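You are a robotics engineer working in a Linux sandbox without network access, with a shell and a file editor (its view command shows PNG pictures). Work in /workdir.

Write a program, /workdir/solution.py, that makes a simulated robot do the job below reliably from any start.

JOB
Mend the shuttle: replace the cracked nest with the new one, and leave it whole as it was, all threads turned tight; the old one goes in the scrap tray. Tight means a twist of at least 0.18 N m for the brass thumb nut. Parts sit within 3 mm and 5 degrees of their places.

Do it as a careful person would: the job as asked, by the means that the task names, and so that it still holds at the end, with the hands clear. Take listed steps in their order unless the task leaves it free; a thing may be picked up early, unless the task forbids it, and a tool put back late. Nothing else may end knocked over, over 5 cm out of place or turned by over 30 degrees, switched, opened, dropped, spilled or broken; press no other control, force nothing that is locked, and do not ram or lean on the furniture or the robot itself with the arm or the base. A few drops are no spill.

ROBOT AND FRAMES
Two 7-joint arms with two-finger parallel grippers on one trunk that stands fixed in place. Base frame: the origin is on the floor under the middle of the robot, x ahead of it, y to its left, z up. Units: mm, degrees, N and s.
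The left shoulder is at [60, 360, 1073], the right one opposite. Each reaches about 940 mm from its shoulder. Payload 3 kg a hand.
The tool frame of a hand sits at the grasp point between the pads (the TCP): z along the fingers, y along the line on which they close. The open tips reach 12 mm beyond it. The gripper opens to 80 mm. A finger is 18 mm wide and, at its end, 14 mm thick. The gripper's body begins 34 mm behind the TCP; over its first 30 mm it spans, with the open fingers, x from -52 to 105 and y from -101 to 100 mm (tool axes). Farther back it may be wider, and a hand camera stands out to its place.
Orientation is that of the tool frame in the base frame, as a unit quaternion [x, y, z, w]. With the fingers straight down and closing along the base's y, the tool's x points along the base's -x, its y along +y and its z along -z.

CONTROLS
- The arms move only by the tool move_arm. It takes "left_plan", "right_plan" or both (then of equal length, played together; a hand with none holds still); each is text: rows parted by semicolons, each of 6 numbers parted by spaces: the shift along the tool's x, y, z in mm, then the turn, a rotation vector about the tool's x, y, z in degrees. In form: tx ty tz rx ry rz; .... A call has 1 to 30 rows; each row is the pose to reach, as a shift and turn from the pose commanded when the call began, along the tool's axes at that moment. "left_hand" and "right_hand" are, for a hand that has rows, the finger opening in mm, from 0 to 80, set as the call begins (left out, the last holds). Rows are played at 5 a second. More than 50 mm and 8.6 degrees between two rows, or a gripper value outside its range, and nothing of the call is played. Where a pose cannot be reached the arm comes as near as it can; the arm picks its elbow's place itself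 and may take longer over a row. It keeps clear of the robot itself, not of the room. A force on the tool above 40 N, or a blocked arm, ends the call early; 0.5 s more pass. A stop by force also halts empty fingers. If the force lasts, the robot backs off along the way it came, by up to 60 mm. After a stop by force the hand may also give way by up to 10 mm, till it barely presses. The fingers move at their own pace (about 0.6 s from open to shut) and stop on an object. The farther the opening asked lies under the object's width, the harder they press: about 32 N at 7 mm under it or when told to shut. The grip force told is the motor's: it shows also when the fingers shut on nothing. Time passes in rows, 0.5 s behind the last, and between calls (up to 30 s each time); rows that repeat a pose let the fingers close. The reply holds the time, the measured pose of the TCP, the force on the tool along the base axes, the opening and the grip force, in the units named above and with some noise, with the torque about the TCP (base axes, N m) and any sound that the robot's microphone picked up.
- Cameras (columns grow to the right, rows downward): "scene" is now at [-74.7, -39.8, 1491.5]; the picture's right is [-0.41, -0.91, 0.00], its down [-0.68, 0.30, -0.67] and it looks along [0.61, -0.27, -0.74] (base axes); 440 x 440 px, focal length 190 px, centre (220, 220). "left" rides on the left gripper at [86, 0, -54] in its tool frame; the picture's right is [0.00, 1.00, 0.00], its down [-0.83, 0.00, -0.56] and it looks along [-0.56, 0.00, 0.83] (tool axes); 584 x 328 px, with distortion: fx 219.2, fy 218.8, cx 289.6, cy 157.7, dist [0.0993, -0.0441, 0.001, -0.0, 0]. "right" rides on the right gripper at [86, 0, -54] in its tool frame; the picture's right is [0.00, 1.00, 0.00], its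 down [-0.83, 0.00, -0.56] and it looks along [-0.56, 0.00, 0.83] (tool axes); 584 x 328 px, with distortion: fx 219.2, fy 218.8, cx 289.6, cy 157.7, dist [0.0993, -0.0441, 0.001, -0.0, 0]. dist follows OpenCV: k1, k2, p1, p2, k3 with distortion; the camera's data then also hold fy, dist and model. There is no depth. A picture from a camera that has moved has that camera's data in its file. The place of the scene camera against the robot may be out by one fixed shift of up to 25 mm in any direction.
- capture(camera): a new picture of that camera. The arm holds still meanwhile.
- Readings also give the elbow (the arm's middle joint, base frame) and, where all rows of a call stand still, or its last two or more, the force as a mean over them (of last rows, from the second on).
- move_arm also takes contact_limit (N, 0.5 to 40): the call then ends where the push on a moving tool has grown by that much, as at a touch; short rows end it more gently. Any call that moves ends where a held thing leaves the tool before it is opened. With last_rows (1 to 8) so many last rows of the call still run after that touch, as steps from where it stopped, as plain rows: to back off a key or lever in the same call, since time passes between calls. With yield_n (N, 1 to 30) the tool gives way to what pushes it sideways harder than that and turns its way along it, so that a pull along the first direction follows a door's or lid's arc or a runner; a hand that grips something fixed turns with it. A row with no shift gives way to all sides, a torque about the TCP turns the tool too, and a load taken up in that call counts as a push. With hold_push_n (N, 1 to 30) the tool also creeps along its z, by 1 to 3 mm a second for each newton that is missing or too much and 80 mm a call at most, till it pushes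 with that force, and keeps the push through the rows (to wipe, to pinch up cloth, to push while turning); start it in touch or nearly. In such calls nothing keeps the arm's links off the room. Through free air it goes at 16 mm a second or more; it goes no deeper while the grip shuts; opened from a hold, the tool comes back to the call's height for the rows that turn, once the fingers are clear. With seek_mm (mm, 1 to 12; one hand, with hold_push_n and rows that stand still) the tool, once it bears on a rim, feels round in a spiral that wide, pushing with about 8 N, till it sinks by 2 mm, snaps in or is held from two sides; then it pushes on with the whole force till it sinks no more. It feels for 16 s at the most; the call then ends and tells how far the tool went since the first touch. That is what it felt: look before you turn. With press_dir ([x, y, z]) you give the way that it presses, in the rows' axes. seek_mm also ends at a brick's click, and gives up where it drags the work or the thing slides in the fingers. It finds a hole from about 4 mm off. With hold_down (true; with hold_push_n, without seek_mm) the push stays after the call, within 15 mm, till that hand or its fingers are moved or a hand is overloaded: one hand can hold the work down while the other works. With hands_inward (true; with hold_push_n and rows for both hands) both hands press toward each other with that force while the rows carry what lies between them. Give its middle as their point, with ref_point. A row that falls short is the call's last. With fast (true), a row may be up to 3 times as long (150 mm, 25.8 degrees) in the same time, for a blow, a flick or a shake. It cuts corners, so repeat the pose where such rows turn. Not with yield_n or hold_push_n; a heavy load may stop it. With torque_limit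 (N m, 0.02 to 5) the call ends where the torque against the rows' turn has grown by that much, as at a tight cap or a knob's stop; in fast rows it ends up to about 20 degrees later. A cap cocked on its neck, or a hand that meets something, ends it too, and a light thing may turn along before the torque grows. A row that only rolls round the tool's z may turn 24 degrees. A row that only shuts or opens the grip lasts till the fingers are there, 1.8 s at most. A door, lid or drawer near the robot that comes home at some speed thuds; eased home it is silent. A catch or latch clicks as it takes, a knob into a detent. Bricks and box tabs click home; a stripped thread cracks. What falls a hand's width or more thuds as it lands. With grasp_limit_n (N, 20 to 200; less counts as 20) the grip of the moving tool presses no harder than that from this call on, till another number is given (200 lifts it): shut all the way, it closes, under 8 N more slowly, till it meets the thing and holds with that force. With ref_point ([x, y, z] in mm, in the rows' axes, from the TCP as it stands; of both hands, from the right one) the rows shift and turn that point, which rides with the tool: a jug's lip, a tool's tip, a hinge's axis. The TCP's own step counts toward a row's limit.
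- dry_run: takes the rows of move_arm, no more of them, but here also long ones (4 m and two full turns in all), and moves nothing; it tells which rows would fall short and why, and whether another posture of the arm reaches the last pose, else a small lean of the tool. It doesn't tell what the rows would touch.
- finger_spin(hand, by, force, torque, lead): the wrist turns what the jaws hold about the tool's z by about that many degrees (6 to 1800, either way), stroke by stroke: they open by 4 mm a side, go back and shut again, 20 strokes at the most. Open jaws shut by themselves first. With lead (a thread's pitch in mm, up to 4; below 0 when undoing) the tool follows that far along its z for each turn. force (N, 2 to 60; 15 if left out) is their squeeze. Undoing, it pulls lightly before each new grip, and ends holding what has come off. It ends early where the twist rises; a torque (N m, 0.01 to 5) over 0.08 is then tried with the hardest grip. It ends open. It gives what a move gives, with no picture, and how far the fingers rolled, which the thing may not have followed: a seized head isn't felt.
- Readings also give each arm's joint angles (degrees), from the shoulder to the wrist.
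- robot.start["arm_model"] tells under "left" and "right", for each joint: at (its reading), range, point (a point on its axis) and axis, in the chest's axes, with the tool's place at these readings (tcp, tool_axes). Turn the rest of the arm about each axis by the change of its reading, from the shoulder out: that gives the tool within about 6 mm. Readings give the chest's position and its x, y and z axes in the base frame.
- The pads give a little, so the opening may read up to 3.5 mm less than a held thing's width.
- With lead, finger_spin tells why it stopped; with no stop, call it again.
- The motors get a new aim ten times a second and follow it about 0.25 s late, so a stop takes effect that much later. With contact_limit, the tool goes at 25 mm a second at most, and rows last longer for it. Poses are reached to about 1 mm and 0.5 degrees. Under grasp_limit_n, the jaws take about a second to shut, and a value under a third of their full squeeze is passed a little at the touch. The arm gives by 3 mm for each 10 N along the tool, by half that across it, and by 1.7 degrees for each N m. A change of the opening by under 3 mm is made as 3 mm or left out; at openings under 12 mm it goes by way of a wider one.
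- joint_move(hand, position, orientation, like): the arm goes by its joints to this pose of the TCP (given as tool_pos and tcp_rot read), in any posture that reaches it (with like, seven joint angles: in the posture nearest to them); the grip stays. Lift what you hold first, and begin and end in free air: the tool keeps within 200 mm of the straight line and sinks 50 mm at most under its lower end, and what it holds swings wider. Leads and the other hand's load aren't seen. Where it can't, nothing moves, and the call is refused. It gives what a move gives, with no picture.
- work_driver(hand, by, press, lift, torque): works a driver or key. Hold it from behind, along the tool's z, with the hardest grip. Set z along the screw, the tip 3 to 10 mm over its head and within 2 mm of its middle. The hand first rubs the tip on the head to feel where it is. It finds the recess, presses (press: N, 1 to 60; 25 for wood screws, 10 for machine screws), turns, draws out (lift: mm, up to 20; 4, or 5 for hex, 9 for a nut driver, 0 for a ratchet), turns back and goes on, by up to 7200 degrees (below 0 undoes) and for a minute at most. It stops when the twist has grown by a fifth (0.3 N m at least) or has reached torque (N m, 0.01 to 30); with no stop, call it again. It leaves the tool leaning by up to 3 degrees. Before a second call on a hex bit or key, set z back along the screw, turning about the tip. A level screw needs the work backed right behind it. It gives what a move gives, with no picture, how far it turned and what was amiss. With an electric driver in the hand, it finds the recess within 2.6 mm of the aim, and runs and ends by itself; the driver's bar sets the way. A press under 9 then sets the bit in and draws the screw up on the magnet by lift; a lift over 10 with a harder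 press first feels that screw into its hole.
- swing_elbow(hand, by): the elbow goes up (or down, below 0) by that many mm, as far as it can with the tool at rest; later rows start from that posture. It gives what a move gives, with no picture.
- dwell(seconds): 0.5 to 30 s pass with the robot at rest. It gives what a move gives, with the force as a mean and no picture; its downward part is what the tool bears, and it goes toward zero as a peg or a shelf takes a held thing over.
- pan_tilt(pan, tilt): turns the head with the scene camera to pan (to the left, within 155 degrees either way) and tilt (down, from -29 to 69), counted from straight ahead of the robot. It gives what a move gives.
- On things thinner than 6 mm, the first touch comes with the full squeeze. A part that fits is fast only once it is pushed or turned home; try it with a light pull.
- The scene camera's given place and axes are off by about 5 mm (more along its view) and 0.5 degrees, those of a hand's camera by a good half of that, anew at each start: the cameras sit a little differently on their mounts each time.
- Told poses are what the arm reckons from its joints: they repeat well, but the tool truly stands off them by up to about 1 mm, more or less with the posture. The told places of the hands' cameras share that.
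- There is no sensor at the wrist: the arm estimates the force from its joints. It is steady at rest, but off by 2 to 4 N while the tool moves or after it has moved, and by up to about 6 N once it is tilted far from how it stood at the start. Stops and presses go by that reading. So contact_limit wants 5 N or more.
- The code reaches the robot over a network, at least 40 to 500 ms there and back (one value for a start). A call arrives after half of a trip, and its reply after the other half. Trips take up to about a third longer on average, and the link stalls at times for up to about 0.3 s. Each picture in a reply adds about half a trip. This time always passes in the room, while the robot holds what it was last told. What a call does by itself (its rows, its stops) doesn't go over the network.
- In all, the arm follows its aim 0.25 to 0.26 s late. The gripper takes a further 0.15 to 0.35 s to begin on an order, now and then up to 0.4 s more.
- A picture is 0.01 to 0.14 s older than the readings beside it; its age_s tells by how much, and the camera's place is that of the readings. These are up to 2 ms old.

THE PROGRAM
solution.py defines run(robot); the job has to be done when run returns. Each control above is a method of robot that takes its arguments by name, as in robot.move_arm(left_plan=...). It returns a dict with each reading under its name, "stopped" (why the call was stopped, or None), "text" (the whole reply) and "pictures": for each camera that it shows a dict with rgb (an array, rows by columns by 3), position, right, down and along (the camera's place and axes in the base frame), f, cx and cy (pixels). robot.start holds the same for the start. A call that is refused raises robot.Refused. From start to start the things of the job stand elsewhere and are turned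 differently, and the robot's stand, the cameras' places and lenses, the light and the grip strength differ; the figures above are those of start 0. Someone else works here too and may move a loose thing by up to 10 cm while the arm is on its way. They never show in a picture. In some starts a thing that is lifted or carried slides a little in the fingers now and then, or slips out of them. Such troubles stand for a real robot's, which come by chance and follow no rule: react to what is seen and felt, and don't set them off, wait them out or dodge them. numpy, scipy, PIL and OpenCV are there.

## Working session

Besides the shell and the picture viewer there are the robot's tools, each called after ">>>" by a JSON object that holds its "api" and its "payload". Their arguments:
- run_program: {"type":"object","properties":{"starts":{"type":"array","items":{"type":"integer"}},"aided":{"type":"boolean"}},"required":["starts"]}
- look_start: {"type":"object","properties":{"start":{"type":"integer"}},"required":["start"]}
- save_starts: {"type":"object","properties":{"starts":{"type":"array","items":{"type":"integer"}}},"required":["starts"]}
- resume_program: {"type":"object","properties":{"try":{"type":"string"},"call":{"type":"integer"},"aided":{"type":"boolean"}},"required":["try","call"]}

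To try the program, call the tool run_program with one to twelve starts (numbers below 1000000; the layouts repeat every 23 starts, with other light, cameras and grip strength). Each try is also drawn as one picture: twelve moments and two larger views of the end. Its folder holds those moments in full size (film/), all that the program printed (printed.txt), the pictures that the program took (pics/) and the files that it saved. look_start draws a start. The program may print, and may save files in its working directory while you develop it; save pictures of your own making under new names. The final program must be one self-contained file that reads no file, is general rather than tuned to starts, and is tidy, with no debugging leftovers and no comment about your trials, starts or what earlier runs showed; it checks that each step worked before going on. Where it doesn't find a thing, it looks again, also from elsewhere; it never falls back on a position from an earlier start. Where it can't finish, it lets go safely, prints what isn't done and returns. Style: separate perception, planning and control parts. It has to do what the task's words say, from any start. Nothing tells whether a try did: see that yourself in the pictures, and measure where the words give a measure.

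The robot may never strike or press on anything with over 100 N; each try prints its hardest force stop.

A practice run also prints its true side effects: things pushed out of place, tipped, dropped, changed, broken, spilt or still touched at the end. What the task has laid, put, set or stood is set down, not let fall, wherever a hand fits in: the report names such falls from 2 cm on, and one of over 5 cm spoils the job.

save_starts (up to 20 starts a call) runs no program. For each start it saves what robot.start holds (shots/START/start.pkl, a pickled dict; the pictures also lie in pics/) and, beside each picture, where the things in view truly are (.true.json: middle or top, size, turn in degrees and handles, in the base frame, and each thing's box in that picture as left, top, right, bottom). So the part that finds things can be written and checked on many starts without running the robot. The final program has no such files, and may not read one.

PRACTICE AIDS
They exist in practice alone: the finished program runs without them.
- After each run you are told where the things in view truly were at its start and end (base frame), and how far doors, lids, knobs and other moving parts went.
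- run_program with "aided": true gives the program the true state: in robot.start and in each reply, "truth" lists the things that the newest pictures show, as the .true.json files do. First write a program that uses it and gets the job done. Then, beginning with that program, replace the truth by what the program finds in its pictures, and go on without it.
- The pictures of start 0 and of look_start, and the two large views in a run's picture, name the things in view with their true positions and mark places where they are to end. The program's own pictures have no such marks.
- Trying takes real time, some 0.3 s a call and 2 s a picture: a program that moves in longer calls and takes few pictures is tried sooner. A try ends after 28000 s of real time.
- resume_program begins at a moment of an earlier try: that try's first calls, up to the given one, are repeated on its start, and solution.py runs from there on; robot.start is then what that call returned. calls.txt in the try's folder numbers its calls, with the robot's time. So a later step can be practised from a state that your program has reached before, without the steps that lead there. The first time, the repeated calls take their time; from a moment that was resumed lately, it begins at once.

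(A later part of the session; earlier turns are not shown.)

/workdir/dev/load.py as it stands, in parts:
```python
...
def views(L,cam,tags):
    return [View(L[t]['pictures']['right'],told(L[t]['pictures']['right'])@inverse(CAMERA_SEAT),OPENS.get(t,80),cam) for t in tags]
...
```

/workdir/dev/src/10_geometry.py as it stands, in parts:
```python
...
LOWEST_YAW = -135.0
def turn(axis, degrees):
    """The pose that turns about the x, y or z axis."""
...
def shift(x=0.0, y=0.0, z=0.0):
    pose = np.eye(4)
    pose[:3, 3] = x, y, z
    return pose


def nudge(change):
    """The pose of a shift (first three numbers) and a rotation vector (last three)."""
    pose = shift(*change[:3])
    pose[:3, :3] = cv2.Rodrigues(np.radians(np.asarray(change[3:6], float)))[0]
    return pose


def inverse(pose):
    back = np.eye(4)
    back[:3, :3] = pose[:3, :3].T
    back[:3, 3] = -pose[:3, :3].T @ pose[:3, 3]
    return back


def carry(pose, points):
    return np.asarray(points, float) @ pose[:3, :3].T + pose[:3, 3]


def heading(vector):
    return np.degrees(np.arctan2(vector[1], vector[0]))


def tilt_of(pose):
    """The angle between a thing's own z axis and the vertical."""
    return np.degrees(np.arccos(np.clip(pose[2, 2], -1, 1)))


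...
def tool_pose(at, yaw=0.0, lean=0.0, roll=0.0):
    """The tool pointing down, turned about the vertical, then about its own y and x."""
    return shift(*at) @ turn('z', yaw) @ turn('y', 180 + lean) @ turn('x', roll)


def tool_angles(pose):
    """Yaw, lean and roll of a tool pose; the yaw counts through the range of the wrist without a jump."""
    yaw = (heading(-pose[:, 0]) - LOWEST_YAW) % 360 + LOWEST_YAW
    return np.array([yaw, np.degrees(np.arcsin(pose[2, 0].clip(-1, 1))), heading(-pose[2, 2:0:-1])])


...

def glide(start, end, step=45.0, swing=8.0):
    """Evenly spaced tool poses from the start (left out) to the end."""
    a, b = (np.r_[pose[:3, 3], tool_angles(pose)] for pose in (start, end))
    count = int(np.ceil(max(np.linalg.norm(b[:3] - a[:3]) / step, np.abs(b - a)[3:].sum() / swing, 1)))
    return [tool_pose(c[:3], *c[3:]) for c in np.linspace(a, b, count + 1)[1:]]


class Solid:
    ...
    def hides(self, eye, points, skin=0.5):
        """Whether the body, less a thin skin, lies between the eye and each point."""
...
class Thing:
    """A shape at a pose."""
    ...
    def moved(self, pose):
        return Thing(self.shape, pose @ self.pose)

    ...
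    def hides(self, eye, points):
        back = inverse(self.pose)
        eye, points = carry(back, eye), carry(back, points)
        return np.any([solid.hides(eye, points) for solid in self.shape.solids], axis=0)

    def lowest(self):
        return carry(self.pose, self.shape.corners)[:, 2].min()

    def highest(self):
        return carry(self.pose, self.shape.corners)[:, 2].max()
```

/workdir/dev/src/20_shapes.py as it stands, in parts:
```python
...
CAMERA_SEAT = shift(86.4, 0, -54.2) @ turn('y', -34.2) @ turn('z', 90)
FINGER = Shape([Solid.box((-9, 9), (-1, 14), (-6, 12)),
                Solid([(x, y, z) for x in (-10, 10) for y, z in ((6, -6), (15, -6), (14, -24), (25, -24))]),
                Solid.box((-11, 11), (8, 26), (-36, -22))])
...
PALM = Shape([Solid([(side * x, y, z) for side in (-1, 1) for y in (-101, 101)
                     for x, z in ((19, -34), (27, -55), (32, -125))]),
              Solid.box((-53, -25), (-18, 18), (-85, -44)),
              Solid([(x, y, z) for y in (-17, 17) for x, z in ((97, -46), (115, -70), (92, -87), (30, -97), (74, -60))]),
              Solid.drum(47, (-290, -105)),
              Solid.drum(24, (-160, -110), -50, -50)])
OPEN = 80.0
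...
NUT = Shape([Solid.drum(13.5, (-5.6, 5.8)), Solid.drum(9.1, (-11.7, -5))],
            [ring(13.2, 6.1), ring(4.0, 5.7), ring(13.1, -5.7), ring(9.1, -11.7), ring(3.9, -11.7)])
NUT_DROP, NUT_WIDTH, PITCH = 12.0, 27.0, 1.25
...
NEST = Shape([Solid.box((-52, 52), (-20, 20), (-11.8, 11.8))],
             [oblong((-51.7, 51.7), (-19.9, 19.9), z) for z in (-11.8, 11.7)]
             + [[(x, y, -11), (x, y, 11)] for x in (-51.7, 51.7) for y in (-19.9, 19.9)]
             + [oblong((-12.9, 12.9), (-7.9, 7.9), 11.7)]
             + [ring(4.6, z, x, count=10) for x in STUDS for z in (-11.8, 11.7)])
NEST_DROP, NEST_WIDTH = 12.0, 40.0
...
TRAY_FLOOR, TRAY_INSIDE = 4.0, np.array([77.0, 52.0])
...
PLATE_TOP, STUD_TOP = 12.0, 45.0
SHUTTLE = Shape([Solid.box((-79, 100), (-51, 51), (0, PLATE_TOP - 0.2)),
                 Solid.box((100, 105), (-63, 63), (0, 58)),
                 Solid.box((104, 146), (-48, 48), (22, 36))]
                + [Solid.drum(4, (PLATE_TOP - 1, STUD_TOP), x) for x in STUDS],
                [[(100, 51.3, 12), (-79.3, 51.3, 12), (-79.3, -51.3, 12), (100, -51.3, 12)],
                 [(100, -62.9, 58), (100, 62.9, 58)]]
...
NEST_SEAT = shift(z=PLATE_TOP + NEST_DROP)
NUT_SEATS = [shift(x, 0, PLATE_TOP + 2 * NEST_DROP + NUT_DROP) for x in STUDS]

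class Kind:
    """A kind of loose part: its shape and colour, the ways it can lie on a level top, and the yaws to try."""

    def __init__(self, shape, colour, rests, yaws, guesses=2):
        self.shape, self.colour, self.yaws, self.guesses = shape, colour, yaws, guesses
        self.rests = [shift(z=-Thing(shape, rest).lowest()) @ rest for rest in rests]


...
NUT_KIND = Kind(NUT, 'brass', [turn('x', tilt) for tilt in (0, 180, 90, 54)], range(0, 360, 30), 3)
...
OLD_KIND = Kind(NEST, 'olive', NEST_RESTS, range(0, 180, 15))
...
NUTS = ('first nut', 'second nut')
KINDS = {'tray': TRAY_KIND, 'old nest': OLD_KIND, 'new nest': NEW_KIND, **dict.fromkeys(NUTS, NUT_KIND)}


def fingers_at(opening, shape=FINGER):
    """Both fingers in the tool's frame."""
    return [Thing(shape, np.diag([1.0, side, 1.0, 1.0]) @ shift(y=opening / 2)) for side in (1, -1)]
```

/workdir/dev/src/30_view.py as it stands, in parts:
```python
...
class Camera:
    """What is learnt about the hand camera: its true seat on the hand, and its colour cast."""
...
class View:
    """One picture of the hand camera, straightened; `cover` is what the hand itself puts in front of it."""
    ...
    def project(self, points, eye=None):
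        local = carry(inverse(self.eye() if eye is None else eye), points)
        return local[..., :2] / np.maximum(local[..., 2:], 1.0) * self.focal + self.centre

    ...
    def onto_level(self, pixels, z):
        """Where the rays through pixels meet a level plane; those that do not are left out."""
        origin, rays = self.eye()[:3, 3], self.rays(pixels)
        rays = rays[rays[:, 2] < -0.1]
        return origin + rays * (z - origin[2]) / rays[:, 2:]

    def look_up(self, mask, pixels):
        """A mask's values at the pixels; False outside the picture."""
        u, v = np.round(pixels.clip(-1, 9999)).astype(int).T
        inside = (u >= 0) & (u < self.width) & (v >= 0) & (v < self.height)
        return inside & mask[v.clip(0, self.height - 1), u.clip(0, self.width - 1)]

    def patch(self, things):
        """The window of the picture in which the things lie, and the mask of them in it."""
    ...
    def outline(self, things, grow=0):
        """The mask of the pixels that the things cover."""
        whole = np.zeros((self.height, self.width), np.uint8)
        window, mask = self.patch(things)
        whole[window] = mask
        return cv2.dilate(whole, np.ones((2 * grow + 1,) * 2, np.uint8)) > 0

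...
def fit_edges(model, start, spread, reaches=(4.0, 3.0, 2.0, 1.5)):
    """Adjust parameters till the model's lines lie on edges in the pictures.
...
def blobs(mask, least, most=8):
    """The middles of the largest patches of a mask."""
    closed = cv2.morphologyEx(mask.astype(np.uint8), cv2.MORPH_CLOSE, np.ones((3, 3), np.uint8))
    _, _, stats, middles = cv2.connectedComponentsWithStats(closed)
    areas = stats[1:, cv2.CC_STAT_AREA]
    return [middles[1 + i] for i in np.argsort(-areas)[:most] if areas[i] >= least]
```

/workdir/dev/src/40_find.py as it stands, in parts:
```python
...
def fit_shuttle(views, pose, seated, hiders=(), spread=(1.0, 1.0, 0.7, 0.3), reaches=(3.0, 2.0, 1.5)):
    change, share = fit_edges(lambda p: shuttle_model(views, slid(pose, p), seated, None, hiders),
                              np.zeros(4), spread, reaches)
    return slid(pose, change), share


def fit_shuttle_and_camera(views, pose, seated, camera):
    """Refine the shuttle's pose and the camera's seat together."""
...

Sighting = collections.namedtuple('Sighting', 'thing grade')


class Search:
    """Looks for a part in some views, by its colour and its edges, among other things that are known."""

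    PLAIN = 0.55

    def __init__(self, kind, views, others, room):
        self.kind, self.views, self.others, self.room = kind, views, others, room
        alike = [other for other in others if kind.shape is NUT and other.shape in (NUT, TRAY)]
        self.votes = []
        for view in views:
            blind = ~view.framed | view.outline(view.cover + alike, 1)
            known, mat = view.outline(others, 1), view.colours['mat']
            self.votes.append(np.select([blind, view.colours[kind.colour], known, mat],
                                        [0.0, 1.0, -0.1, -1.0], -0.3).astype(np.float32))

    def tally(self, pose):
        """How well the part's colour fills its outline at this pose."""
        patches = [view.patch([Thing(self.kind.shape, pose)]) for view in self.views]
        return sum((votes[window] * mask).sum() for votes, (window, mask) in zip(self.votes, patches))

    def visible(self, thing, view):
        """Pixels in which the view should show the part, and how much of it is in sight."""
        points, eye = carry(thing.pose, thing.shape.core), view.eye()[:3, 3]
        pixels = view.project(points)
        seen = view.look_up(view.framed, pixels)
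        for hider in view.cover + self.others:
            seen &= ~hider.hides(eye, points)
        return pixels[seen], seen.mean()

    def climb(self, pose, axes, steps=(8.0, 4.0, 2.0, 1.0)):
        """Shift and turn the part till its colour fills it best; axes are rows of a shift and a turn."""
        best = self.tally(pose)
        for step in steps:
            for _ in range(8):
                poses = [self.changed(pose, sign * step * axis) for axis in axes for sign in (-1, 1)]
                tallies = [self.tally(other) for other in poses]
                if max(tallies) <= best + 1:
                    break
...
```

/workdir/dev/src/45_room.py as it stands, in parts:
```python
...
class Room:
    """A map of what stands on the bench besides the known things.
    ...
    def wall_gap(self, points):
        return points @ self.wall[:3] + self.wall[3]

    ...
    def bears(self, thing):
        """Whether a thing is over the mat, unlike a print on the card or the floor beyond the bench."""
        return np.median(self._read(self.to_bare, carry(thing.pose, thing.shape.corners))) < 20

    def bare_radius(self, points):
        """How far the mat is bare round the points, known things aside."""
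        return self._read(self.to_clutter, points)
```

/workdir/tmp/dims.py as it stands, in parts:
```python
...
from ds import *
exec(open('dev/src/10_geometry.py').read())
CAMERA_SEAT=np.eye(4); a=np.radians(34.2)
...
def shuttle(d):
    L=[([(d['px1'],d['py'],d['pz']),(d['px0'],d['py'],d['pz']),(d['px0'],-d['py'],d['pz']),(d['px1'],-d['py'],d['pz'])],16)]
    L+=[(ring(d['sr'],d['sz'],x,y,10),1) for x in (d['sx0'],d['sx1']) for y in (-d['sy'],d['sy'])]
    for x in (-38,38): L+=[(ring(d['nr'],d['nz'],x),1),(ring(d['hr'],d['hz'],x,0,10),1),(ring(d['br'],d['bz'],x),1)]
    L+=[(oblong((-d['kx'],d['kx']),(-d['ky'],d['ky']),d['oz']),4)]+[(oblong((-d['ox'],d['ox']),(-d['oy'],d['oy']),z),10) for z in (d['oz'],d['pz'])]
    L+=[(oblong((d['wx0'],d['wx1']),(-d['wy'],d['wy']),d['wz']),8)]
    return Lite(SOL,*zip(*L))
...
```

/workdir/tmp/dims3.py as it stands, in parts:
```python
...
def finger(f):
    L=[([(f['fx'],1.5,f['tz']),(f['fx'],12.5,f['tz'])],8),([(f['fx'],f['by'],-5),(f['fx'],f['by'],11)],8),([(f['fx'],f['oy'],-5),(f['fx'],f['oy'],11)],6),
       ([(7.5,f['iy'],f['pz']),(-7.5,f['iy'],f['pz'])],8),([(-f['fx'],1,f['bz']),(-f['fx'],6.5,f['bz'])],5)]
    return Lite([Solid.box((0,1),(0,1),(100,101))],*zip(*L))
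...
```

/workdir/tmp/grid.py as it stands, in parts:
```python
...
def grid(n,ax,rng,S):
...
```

```bash
cd /workdir; python - <<'E'
p='dev/src/40_find.py'; s=open(p).read()
i=s.index("Sighting = collections")
s=s[:i]+'''Sighting = collections.namedtuple('Sighting', 'thing grade')


def best_of(sightings):
    return max(sightings, key=lambda sighting: sighting.grade, default=Sighting(None, 0.0))


class Search:
    """Looks for a part in some views, by its colour and its edges, among other things that are known."""

    def __init__(self, kind, views, others, room):
        self.kind, self.views, self.others, self.room = kind, views, others, room
        alike = [other for other in others if kind.shape is NUT and other.shape is NUT]
        self.votes = []
        for view in views:
            blind = ~view.framed | view.outline(view.cover + alike, 1)
            known, mat = view.outline(others, 1), view.colours['mat']
            self.votes.append(np.select([blind, view.colours[kind.colour], known, mat],
                                        [0.0, 1.0, -0.1, -1.0], -0.3).astype(np.float32))

    def tally(self, pose):
        """How well the part's colour fills its outline at this pose."""
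        patches = [view.patch([Thing(self.kind.shape, pose)]) for view in self.views]
        return sum((votes[window] * mask).sum() for votes, (window, mask) in zip(self.votes, patches))

    def visible(self, thing, view):
        """Pixels in which the view should show the part, and how much of it is in sight."""
        points, eye = carry(thing.pose, thing.shape.core), view.eye()[:3, 3]
        pixels = view.project(points)
        seen = view.look_up(view.framed, pixels)
        for hider in view.cover + self.others:
            seen &= ~hider.hides(eye, points)
        return pixels[seen], seen.mean()

    def climb(self, pose, axes, steps=(8.0, 4.0, 2.0, 1.0)):
        """Shift and turn the part till its colour fills it best; axes are rows of a shift and a turn."""
        best = self.tally(pose)
        for step in steps:
            for _ in range(8):
                poses = [self.changed(pose, sign * step * axis) for axis in axes for sign in (-1, 1)]
                tallies = [self.tally(other) for other in poses]
                if max(tallies) <= best + 1:
                    break
                pose, best = poses[int(np.argmax(tallies))], max(tallies)
        return pose

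    @staticmethod
    def changed(pose, change):
        return shift(*pose[:3, 3]) @ nudge(change) @ shift(*-pose[:3, 3]) @ pose

    def settle(self, pose, axes, spread):
        """Fit the part's edges from this pose, and grade the result from 0 to 1."""
        def placed(p):
            return Thing(self.kind.shape, self.changed(pose, p @ axes))

        fit, share = fit_edges(lambda p: [(view, view.eye(), placed(p), view.cover + self.others)
                                          for view in self.views], np.zeros(len(axes)), spread)
        thing = placed(fit)
        return Sighting(thing, np.sqrt(share * self.colour_grade(thing)))

    def colour_grade(self, thing):
        """High where the views show the part's colour at its place."""
        own = np.concatenate([view.look_up(votes > 0, self.visible(thing, view)[0])
                              for view, votes in zip(self.views, self.votes)])
        return min(own.mean() / 0.7, 1.0) if len(own) > 0.2 * len(thing.shape.core) else 0.0

    def refine(self, pose, free=False):
        """The best sighting near a pose: with the part lying as it does, or free to tilt and rise."""
        axes = np.diag([1.0, 1, 1, 2, 2, 2])
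        if free:
            return best_of(self.settle(start, axes, [3, 3, 3, 4, 4, 4]) for start in (pose, self.climb(pose, axes)))
        thing, grade = best_of(self.settle(start, axes[[0, 1, 2, 5]], [3, 3, 0.7, 2])
                               for start in (pose, self.climb(pose, axes[[0, 1, 5]])))
        return Sighting(thing.moved(shift(z=pose[2, 3] - thing.at[2])), grade)

    def footings(self, pixel, height, free):
        """Where a part may stand whose middle, so high above its foot, shows at the pixel."""
        for level in self.room.bench + FLOORS:
            for x, y, _ in self.views[-1].onto_level(pixel, level + height):
                below, above = np.min([other.gap([[x, y, level - 2], [x, y, level + 2]]) for other in self.others], 0)
                if free or (level == self.room.bench or below < 0) and above > 0:
                    yield shift(x, y, level)

    def anywhere(self, free=False, near=None):
        """The best sighting, standing on something level or (free) on or against anything, maybe near a place."""
        shape, found = self.kind.shape, []
        for rest, pixel in itertools.product(self.kind.rests, blobs(self.votes[-1] > 0, 40)):
            places = [place for place in self.footings(pixel, 0.6 * Thing(shape, rest).highest(), free)
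                      if self.room.bears(Thing(shape, place @ rest))
                      and (near is None or np.linalg.norm(place[:2, 3] - near[:2]) < 70)]
            poses = [place @ turn('z', yaw) @ rest for place in places for yaw in self.kind.yaws]
            for pose in sorted(poses, key=self.tally)[-self.kind.guesses:]:
                if self.colour_grade(Thing(shape, pose)) > 0.45:
                    thing, grade = self.refine(pose, free)
                    if max(self.visible(thing, view)[1] for view in self.views) > 0.6:
                        found.append(Sighting(thing, grade * (1 if tilt_of(thing.pose) < 20 else 0.96)))
        return best_of(found)

    def in_hand(self, pose):
        """The sighting of a held part, which may have slid and turned between the pads."""
        x, y, z = self.views[-1].tool[:3, :3].T
        axes = np.array([np.r_[x, 0, 0, 0], np.r_[z, 0, 0, 0], np.r_[0, 0, 0, 2 * y],
                         np.r_[y, 0, 0, 0], np.r_[0, 0, 0, 2 * x], np.r_[0, 0, 0, 2 * z]])
        spread = [3, 3, 3, 0.3, 0.3, 0.3]
        best = self.settle(pose, axes, spread)
        if best.grade < SURE:
            starts = [self.changed(pose, np.array(change) @ axes[:3])
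                      for change in itertools.product(range(-9, 10, 3), range(-3, 13, 3), range(-15, 16, 3))]
            starts = sorted(starts, key=self.tally)[-24:] + [self.climb(pose, axes[:3], (4.0, 2.0, 1.0))]
            best = best_of([best, *(self.settle(start, axes, spread) for start in starts)])
        return best
'''
s=s.replace("Sighting = collections.namedtuple('Sighting', 'thing grade')\n","Sighting = collections.namedtuple('Sighting', 'thing grade')\nSURE, LIKELY, POSSIBLE = 0.8, 0.66, 0.45\n")
open(p,'w').write(s)

p='dev/src/20_shapes.py'; s=open(p).read()
s=s.replace('''

class Kind:''','''
FLOORS = np.array([0, TRAY_FLOOR, PLATE_TOP, 2 * NEST_DROP, PLATE_TOP + 2 * NEST_DROP, STUD_TOP])


class Kind:''')
s=s.replace("NUTS, NUT_KIND)}\n","NUTS, NUT_KIND)}\nSEATS = {'old nest': NEST_SEAT, 'new nest': NEST_SEAT, **dict(zip(NUTS, NUT_SEATS))}\nAS_FOUND = {name: Thing(KINDS[name].shape, SEATS[name]) for name in ('old nest', *NUTS)}\n")
open(p,'w').write(s)

p='dev/src/10_geometry.py'; s=open(p).read()
s=s.replace('''def glide(start''','''def distance(a, b):
    return np.linalg.norm(a[:3, 3] - b[:3, 3])


def above(pose, height):
    return shift(z=height) @ pose


def spun(pose, degrees, axis):
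    """The pose turned about the vertical through a point."""
    return shift(*axis) @ turn('z', degrees) @ shift(*-axis) @ pose


def frame(at, axes):
    """The pose with its origin and its x, y and z axes as given."""
    pose = shift(*at)
    pose[:3, :3] = Rotation.from_matrix(np.transpose(axes)).as_matrix()
    return pose


def glide(start''')
s=s.replace('''    def highest(self):
        return carry(self.pose, self.shape.corners)[:, 2].max()
''','''    def highest(self):
        return carry(self.pose, self.shape.corners)[:, 2].max()

    def settled(self):
        """The thing as it comes to rest, when let go, on the nearest of its sides."""
        side = np.abs(self.pose[2, :3]).argmax()
        up = self.pose[:3, side] * np.sign(self.pose[2, side])
        tip = np.eye(4)
        tip[:3, :3] = Rotation.align_vectors([[0, 0, 1]], [up])[0].as_matrix()
        level = self.moved(shift(*self.at) @ tip @ shift(*-self.at))
        return level.moved(shift(z=self.lowest() - level.lowest()))
''')
open(p,'w').write(s)
E
cat > dev/src/50_scene.py <<'E'


# =============================================================================
# Perception: keeping track of the parts
# =============================================================================

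class Scene:
    """Where the shuttle and the parts are, kept up to date from the pictures."""

    def __init__(self):
        self.camera = Camera()
        self.shuttle = self.room = None
        self.parts = {}                 # the parts whose places are known
        self.missing = {}               # the others, each with the place at which to begin looking
        self.mounted = set()            # the parts that sit on the studs
        self.held = self.hold = None    # the part in the hand, and its pose in the tool's frame

    def things(self, *without):
        return [self.shuttle] + [thing for name, thing in self.parts.items() if name not in without]

    def seat(self, name):
        return self.shuttle.pose @ SEATS[name]

    def search(self, name, views):
        return Search(KINDS[name], views, self.things(name), self.room)

    def set_up(self, views, shuttle):
        """Make a first map from some views and the shuttle's rough pose."""
        pose, _ = fit_shuttle_and_camera(views, shuttle, AS_FOUND.values(), self.camera)
        self.shuttle = Thing(SHUTTLE, pose)
        self.parts = {name: thing.moved(pose) for name, thing in AS_FOUND.items()}
        self.mounted = set(self.parts)
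        self.missing = {name: self.shuttle.at for name in KINDS if name not in self.parts}
        self.map_room(views)
        for view in views:
            self.follow_loose(view)

    def map_room(self, views):
        self.room = Room(views, self.things(), self.shuttle.at)

    def observe(self, view):
        """Take in a new picture; gives the names of what it confirms."""
        seen = set()
        if self.held:
            thing, grade = self.search(self.held, [view]).in_hand(view.tool @ self.hold)
            if grade > LIKELY:
                self.hold = inverse(view.tool) @ thing.pose
                seen.add(self.held)
            view.cover.append(Thing(thing.shape, view.tool @ self.hold))
        if self.follow_shuttle(view):
            seen.add('shuttle')
        return seen | self.follow_loose(view)

    def follow_shuttle(self, view):
        """From close by, fit the shuttle anew; this also takes out the arm's own error there."""
        if np.linalg.norm(view.tool[:2, 3] - self.shuttle.at[:2]) > 60 or distance(view.tool, self.shuttle.pose) > 140:
            return False
        back = inverse(self.shuttle.pose)
        pose, share = fit_shuttle([view], self.shuttle.pose, [self.parts[name].moved(back) for name in self.mounted],
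                                  [thing for name, thing in self.parts.items() if name not in self.mounted])
        if share < POSSIBLE:
            return False
        self.shuttle = Thing(SHUTTLE, pose)
        self.parts.update({name: self.parts[name].moved(pose @ back) for name in self.mounted})
        return True

    def follow_loose(self, view):
        """Check each loose part where it is thought to be, and look for the missing ones."""
        seen = set()
        for name in KINDS:
            if name in self.mounted or name == self.held:
                continue
            search, known = self.search(name, [view]), self.parts.get(name)
            in_sight = search.visible(known, view)[1] if known else 0.0
            if known and in_sight < 0.35:
                continue
            sighting = search.refine(known.pose) if known else best_of([])
            if sighting.grade < SURE:
                other = search.anywhere()
                if other.grade >= SURE and tilt_of(other.thing.pose) < 5:
                    sighting = other
            if sighting.grade > LIKELY:
                self.found(name, sighting.thing)
                seen.add(name)
            elif in_sight > 0.75 and sighting.grade < POSSIBLE:
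                self.lose(name, known.at)
        return seen

    def identify(self, name, views, place):
        """Find out from views of several sides how a part lies near a place; False if it is not there."""
        search = self.search(name, views)
        lying = search.anywhere(near=place)
        if lying.grade < SURE:
            leaning = search.anywhere(free=True, near=place)
            lying = leaning if leaning.grade > lying.grade + 0.03 else lying
        if lying.grade > LIKELY:
            self.found(name, lying.thing)
        return lying.grade > LIKELY

    def found(self, name, thing):
        self.parts[name] = thing
        self.missing.pop(name, None)

    def lose(self, name, place):
        self.parts.pop(name, None)
        self.mounted.discard(name)
        self.missing[name] = np.r_[place[:2], self.room.bench]
        if name == self.held:
            self.held = None

    def take(self, name, hold):
        del self.parts[name]
        self.mounted.discard(name)
        self.held, self.hold = name, hold

    def put(self, pose, mounted=False):
        """The held part is let go at this pose."""
        name, self.held = self.held, None
        self.parts[name] = Thing(KINDS[name].shape, pose).settled()
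        if mounted:
            self.mounted.add(name)

    def in_tray(self, name):
        if name not in self.parts or 'tray' not in self.parts:
            return False
        part = self.parts[name].moved(inverse(self.parts['tray'].pose))
        corners = carry(part.pose, part.shape.corners)
        return bool((np.abs(corners[:, :2]) < TRAY_INSIDE + 4).all()) and part.highest() < TRAY_FLOOR + NEST_WIDTH + 3

    def in_the_way(self, nut):
        """Whether a loose nut lies on something else or close to a nest."""
        part = self.parts[nut]
        nests = [thing for thing in self.parts.values() if thing.shape is NEST]
        return part.lowest() > self.room.bench + 3 or any(nest.gap(part.at) < 30 for nest in nests)
E
cat > dev/src/60_plan.py <<'E'


# =============================================================================
# Planning: the arm's postures
# =============================================================================

class Chain:
    """The joints of an arm. The third one swings the elbow, and names the posture."""

    ELBOW, WRIST = 3, 4

    def __init__(self, start, side):
        model, chest = start['arm_model'][side], frame(start['chest position'], start['chest axes'])
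        self.readings, self.ranges = np.array(model['at'], float), np.array(model['range'], float)
        self.points = carry(chest, model['point'])
        self.axes = np.array([chest[:3, :3] @ axis / np.linalg.norm(axis) for axis in model['axis']])
        self.tool = chest @ frame(model['tcp'], model['tool_axes'])
        self.shoulder = self.points[1]

    def forward(self, joints):
        """The tool's pose, and a point and the axis of each joint."""
        pose, points, axes = np.eye(4), [], []
        for point, axis, angle in zip(self.points, self.axes, joints - self.readings):
            points.append(carry(pose, point))
            axes.append(pose[:3, :3] @ axis)
            pose = pose @ nudge([*point, *axis * angle]) @ shift(*-point)
        return pose @ self.tool, np.array(points), np.array(axes)

    def solve(self, joints, goal, swing=None):
        """The joints that reach a pose with the least change, or with the given swing; None if out of reach."""
        joints = np.array(joints, float)
        if swing is not None:
            joints[2] = swing
        for _ in range(20):
            tool, points, axes = self.forward(joints)
            miss = np.r_[(goal - tool)[:3, 3] / 300, cv2.Rodrigues(goal[:3, :3] @ tool[:3, :3].T)[0][:, 0]]
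            if np.linalg.norm(miss) < 1e-4:
                return joints
            slopes = np.vstack([np.cross(axes, tool[:3, 3] - points).T / 300, axes.T])
            slopes[:, 2] *= swing is None
            step = slopes.T @ np.linalg.solve(slopes @ slopes.T + 1e-4 * np.eye(6), miss)
            joints += np.degrees(step) * min(1.0, 0.4 / np.abs(step).max())
        return None

    def usual(self, goal):
        """Joints with the elbow up from which to solve for a pose."""
        bearing = heading(goal[:3, 3] - self.shoulder)
        return np.array([bearing, 45, 0, 90, 0, 45, bearing - tool_angles(goal)[0]])

    def spare(self, joints, room):
        """By about how many mm a posture keeps its distance from the room and from the joints' ends."""
        if joints is None:
            return -np.inf
        gaps = room.gap(self.forward(joints)[1][[self.ELBOW, self.WRIST]]) - (150, 85)
        ends = np.r_[joints - self.ranges[:, 0] - 6, self.ranges[:, 1] - 6 - joints, joints[3] - 45, 60 - abs(joints[2])]
        return min(gaps.min(), 5 * ends.min())

    def reaches(self, goal, room):
        swing = 0.17 * tool_angles(goal)[0] - 20
        joints = self.solve(self.usual(goal), goal, swing)
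        return joints is not None and any(self.spare(self.solve(joints, goal, swing + more), room) > 0
                                          for more in (0, -15, 15, -30))

    def posture_for(self, joints, start, path, room):
        """A better posture in which to begin a path; None if the present one will do."""
        def least_spare(posture):
            least = 0.0
            for pose in path:
                posture = None if posture is None else self.solve(posture, pose)
                least = min(least, self.spare(posture, room))
            return least

        best, best_spare = None, least_spare(joints) + 3
        for change in (-12, 12, -24, 24, -36, 36):
            if best_spare >= 0:
                break
            other = self.solve(joints, start, joints[2] + change)
            if self.spare(other, room) >= min(0.0, self.spare(joints, room)) and least_spare(other) > best_spare:
                best, best_spare = other, least_spare(other)
        return best


# =============================================================================
# Planning: grasps, places and routes
# =============================================================================

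Grasp = collections.namedtuple('Grasp', 'tool hold opening width')

PLAY = 12.0             # how much wider than a part the fingers open to let it go
RISE = 3.0              # how far above a part's middle the TCP holds it
THREAD = 6.5            # how far a nut travels on its stud
STROKE = (-100, 120)    # the widest turn of the hand on a nut


class Planner:
    """Chooses tool poses that the arm reaches and at which the hand is clear.

    Goals are functions that list, for a part's shape and its pose in the hand,
    the tool poses at which it could be let go, the best first.
    """

    MARGINS = (12.0, 5.0)
    FINGER_MARGIN = 2.2

    def __init__(self, chain, scene):
        self.chain, self.scene = chain, scene

    @staticmethod
    @functools.lru_cache
    def finger_points(opening):
        return np.vstack([carry(finger.pose, FINGER.surface) for finger in fingers_at(opening)])

    def gap(self, points, without=None):
        """The least distance of the points from the bench and the things on it."""
        bench = self.scene.room.bench
        low = points[points[:, 2] < bench + 125]
        return min(points[:, 2].min() - bench,
                   *(thing.gap(low).min(initial=np.inf) for thing in self.scene.things(without)))

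    def clear(self, tool, opening, margin, without=None):
        palm, fingers = carry(tool, PALM.surface), carry(tool, self.finger_points(opening))
        return (self.scene.room.gap(np.vstack([palm, fingers])).min() >= margin
                and self.gap(fingers, without) >= self.FINGER_MARGIN and self.gap(palm, without) >= margin)

    @staticmethod
    def handy(tool):
        yaw, lean, roll = tool_angles(tool)
        return -115 <= yaw <= 190 and -50 <= lean <= 55 and abs(roll) <= 30

    def fits(self, tool, opening, margin, without=None):
        return (self.handy(tool) and self.clear(tool, opening, margin, without)
                and self.chain.reaches(tool, self.scene.room))

    # ----- grasps

    @staticmethod
    def grips(thing):
        """The ways to close on a part: its pose (of those that look alike), the closing axis, its width there."""
        if thing.shape is NUT:
            axis = thing.pose[:3, 2]
            across = np.cross(axis, [1, 0, 0] if abs(axis[2]) > 0.95 else [0, 0, 1])
            across /= np.linalg.norm(across)
            first = frame(thing.at, [np.cross(across, axis), across, axis])
            return [(pose, pose[:3, 1], NUT_WIDTH) for pose in (first @ turn('z', spin) for spin in range(0, 360, 15))]
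        poses = [thing.pose, thing.pose @ turn('z', 180)]
        return ([(pose, pose[:3, 1], NEST_WIDTH) for pose in poses]
                + [(thing.pose, side * thing.pose[:3, 2], 2 * NEST_DROP) for side in (1, -1)])

    def grasps(self, thing, yaw_now):
        """All grasps of a part, the plainest first. A twisted one turns the part as the fingers shut."""
        long = thing.shape is NEST
        choices = []
        for (pose, closing, width), offset, rise, lean, twist in itertools.product(
                [grip for grip in self.grips(thing) if abs(grip[1][2]) < 0.45],
                (0, -12, 12, -24, 24, -36, 36) if long else [0], RISE + np.array([0, 1, 3, 6, 9]),
                (0, 10, -10, 20, -20, -30, 30, 40, 48), (0, 15, -15, 30, -30, 42, -42) if long else [0]):
            yaw = (heading(closing) - 90 + twist - LOWEST_YAW) % 360 + LOWEST_YAW
            cost = (abs(lean) / 8 + abs(twist) / 3 + abs(offset) / 8 + rise / 2 + abs(closing[2]) * 20
                    + abs(yaw - yaw_now) / 150 + max(0, abs(yaw - 10) - 100) / 15)
            choices.append((cost, pose, closing, width, offset, rise, lean, twist))
        for _, pose, closing, width, offset, rise, lean, twist in sorted(choices, key=lambda choice: choice[0]):
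            at = carry(pose, [offset, 0, 0]) + [0, 0, rise]
            square = tool_pose(at, heading(closing) - 90, 0, -np.degrees(np.arcsin(closing[2]))) @ turn('y', lean)
            need = width / np.cos(np.radians(twist)) + 18 * np.tan(np.radians(abs(twist)))
            yield Grasp(spun(square, twist, at), inverse(square) @ pose, min(round(need + 17), OPEN), width)

    def grasp(self, name, goals, yaw_now):
        """The plainest grasp of a part from which it can be brought to a goal; None if there is none."""
        thing, room = self.scene.parts[name], self.scene.room
        for margin in self.MARGINS:
            for grasp in self.grasps(thing, yaw_now):
                if not any(map(self.handy, goals(thing.shape, grasp.hold))):
                    continue
                turned = Thing(thing.shape, grasp.tool @ grasp.hold)
                body = carry(turned.pose, turned.shape.surface)
                if distance(turned.pose, thing.pose) > 1 and (room.gap(body).min() < 2 or self.gap(body, name) < -1):
                    continue
                if (self.fits(grasp.tool, grasp.opening, margin)
                        and self.release(name, grasp.hold, grasp.width, goals) is not None):
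                    return grasp
        return None

    def release(self, name, hold, width, goals):
        """The best tool pose at which to let go a part that is held so; None if there is none."""
        return next((tool for margin in self.MARGINS for tool in goals(KINDS[name].shape, hold)
                     if self.fits(tool, round(width + PLAY), margin, name)), None)

    # ----- goals

    def spots(self, name, near):
        """A few bare places on the mat for a part, each with room for the hand."""
        room, radius = self.scene.room, np.linalg.norm(KINDS[name].shape.corners[:, :2], axis=1).max()
        points = room.grid[::3, ::3, 0].reshape(-1, 3)
        points = points[room.bare_radius(points) > radius + 15]
        gaps = np.min([thing.gap(points + [0, 0, 6]) for thing in self.scene.things(name)], axis=0)
        spare = np.minimum(gaps, room.bare_radius(points)) - radius
        cost = (np.linalg.norm(points - near, axis=1) + 6 * np.maximum(0, 50 - spare)
                + 6 * np.maximum(0, 140 - room.wall_gap(points)) + 6 * np.maximum(0, 140 - room.gap(points + [0, 0, 60]))
                + 6 * np.maximum(0, np.linalg.norm((points - self.chain.shoulder)[:, :2], axis=1) - 720))
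        chosen = []
        for point in points[np.argsort(cost)][spare[np.argsort(cost)] > 8]:
            if len(chosen) < 5 and all(np.linalg.norm(point - other) > 40 for other in chosen):
                chosen.append(point)
        return chosen

    def on_bench(self, name, near, upright=True):
        """Goals on the bare mat: upright, or else tipped by a quarter turn, from where it can be righted."""
        slack = (0, 6, -6, 12, -12, 20, -20) if name in NUTS else (0, 4, -4, 8, -8)
        tips = slack if upright else [side * 90 + more for more in slack for side in (1, -1)]
        spots, yaw_now = self.spots(name, near[:3, 3]), tool_angles(near)[0]
        yaws = sorted(range(-90, 121, 30), key=lambda yaw: abs(yaw - yaw_now))

        def goals(shape, hold):
            for tip in tips:
                tool = above(turn('y', tip) @ inverse(hold), -Thing(shape, turn('y', tip)).lowest())
                tool = turn('z', -tool_angles(tool)[0]) @ tool
                if self.handy(tool) and carry(tool, PALM.corners)[:, 2].min() > self.MARGINS[-1]:
                    yield from (shift(*spot) @ turn('z', yaw) @ tool for spot in spots for yaw in yaws)
        return goals

    def in_tray(self, shape, hold):
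        """Goals for a nest flat on the tray's floor."""
        tray = self.scene.parts['tray'].pose @ shift(z=TRAY_FLOOR)
        for rest in OLD_KIND.rests[:4]:
            if (rest @ inverse(hold))[2, 2] < -0.6:
                tools = [tray @ shift(x) @ turn('z', end + skew) @ rest @ inverse(hold)
                         for x, skew in ((0, 0), (-13, 0), (13, 0), (0, 15), (0, -15)) for end in (0, 180)]
                yield from sorted(tools, key=lambda tool: abs(tool_angles(tool)[0] - 10) > 95)

    def on_studs(self, shape, hold):
        """Goals for a nest on the shuttle; it has to be held near its middle to be pushed home."""
        if abs(hold[0, 3]) < 16 and hold[2, 2] < -0.92:
            tools = [self.scene.seat('new nest') @ turn('z', end) @ inverse(hold) for end in (0, 180)]
            yield from sorted(tools, key=lambda tool: abs(tool_angles(tool)[0] - 10))

    def on_thread(self, name):
        """Goals for a nut, held straight, at the beginning of its stud's thread and of a stroke."""
        yaw = self.stroke(name)[1]

        def goals(shape, hold):
            if abs(hold[0, 3]) < 3.5 and -1 < hold[2, 3] < 8 and hold[2, 2] < -0.99:
                place = self.scene.seat(name)[:3, 3] + [0, 0, THREAD]
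                yield shift(*place) @ turn('z', yaw - tool_angles(inverse(hold))[0]) @ inverse(hold)
        return goals

    def stroke(self, name):
        """The widest range of yaw in which the hand can turn a nut."""
        place = self.scene.seat(name)[:3, 3] + [0, 0, RISE + 1]
        runs = itertools.groupby(range(STROKE[0], STROKE[1] + 1, 10), lambda yaw: self.clear(
            tool_pose(place, yaw), NUT_WIDTH + PLAY, self.MARGINS[-1], name))
        yaws = max((list(run) for clear, run in runs if clear), key=len, default=[0])
        return yaws[0], yaws[-1]

    def viewpoints(self, place, height):
        """Tool poses at a height over the bench from which the camera looks at a place, each from another side."""
        for yaws in ((0, 15, -15), (55, 40, 70), (-55, -40, -70), (105, 120, 90), (-100, -90), (165, 150, 180)):
            for lean, yaw in itertools.product((0, -15, 15, 30), yaws):
                tool = tool_pose((0, 0, self.scene.room.bench + height), yaw, lean)
                eye = tool @ CAMERA_SEAT
                aim = eye[:3, 3] + eye[:3, 2] * (place[2] - eye[2, 3]) / eye[2, 2]
                tool = shift(*place - aim) @ tool
                if self.fits(tool, OPEN, self.MARGINS[0]):
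                    yield tool
                    break

    # ----- routes

    def route(self, start, goal, opening):
        """The corners of a clear way between two tool poses: up, across and down; None if there is none."""
        scene, room = self.scene, self.scene.room
        body = [PALM.surface, self.finger_points(round(opening))]
        if scene.held:
            body.append(carry(scene.hold, KINDS[scene.held].shape.surface))
        body = np.vstack(body)

        def raised(tool, level):
            return above(tool, max(0.0, room.bench + level - carry(tool, body)[:, 2].min()))

        def off_wall(tool, least):
            return shift(*room.wall[:3] * max(0.0, least - room.wall_gap(tool[:3, 3]))) @ tool

        def clear(tool):
            points = carry(tool, body)
            return room.gap(points).min() >= room_margin and self.gap(points) >= 5

        room_margin = min(11.0, *(room.wall_gap(carry(tool, body)).min() for tool in (start, goal))) - 1
        for level, least in itertools.product(range(72 if scene.missing else 48, 260, 12), (0, 150)):
            first, last = raised(start, level), raised(goal, level)
            corners = [first, off_wall(first, least), off_wall(last, least), last]
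            if all(clear(tool) for a, b in itertools.pairwise(corners) for tool in glide(a, b, 10, 5)):
                return corners + [goal]
        return None
E
cat > dev/src/70_arm.py <<'E'


# =============================================================================
# Control: one arm
# =============================================================================

class Trouble(Exception):
    """A step did not work out."""


class Arm:
    """Moves an arm through poses in the base frame; `aim` is the pose that it was last told to hold."""

    ROWS = 20

    def __init__(self, robot, side):
        self.robot, self.side, self.reply = robot, side, robot.start
        self.aim = self.pose
        self.camera_offsets = []

    def read(self, name):
        return np.array(self.reply[f'{self.side}_{name}'], float)

    @property
    def pose(self):
        return frame(self.read('tool_pos'), Rotation.from_quat(self.read('tcp_rot')).as_matrix().T)

    @property
    def yaw(self):
        return tool_angles(self.aim)[0]

    @property
    def width(self):
        return float(self.read('width'))

    def _call(self, control, **arguments):
        try:
            self.reply = getattr(self.robot, control)(**arguments)
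        except self.robot.Refused as refusal:
            raise Trouble(f'{control} was refused: {refusal}') from refusal
        return self.reply['stopped']

    def _send(self, rows, opening, limits):
        """Play rows in one call, and work out where that leaves the aim; gives why the call stopped, if it did."""
        arguments = {f'{self.side}_plan': '; '.join(' '.join(f'{value:.3f}' for value in row) for row in rows)}
        if opening is not None:
            arguments[f'{self.side}_hand'] = float(opening)
        told = self.aim @ nudge(rows[-1])
        stopped = self._call('move_arm', **arguments, **limits)
        miss = self._row(told, self.pose)
        strayed = np.linalg.norm(miss[:3]) > 4 or np.linalg.norm(miss[3:]) > 3
        self.aim = self.pose if stopped or strayed or 'hold_push_n' in limits else told @ nudge(0.4 * miss)
        return stopped

    @staticmethod
    def _row(start, pose):
        step = inverse(start) @ pose
        return np.r_[step[:3, 3], Rotation.from_matrix(step[:3, :3]).as_rotvec(degrees=True)]

    def play(self, poses, opening=None, **limits):
        """Move through the poses; gives why the arm stopped early, or None."""
        for first in range(0, len(poses), self.ROWS):
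            stopped = self._send([self._row(self.aim, pose) for pose in poses[first:first + self.ROWS]],
                                 None if first else opening, limits)
            if stopped:
                return stopped
        return None

    def roll(self, degrees, pace=24.0, lead=0.0, opening=None, **limits):
        """Roll about the tool's z, clockwise seen from behind, going forward by the lead for each turn."""
        count = max(1, int(np.ceil(abs(degrees) / pace)))
        angles = np.linspace(0, degrees, count + 1)[opening is None:]
        return self._send([np.array([0, 0, lead * angle / 360, 0, 0, angle]) for angle in angles], opening, limits)

    def set_fingers(self, opening):
        return self._send([np.zeros(6)], opening, {})

    def change_posture(self, joints):
        stopped = self._call('joint_move', hand=self.side, position=self.aim[:3, 3].tolist(),
                             orientation=Rotation.from_matrix(self.aim[:3, :3]).as_quat().tolist(), like=joints.tolist())
        if stopped:
            self.aim = self.pose
        return stopped

    def twist(self):
        """The torque on the tool about the vertical, as a mean of a few readings."""
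        readings = []
        for _ in range(4):
            self._call('dwell', seconds=0.5)
            readings.append(self.read('torque')[2])
        return float(np.mean(readings))

    def view(self, camera):
        picture = self.robot.capture(camera=self.side)['pictures'][self.side]
        tool = frame(picture['position'], [picture[axis] for axis in ('right', 'down', 'along')]) @ inverse(CAMERA_SEAT)
        self.camera_offsets.append(self.pose[:3, 3] - tool[:3, 3])
        return View(picture, shift(*np.mean(self.camera_offsets, axis=0)) @ tool, self.width, camera)
E
```

```text
(no output)
```

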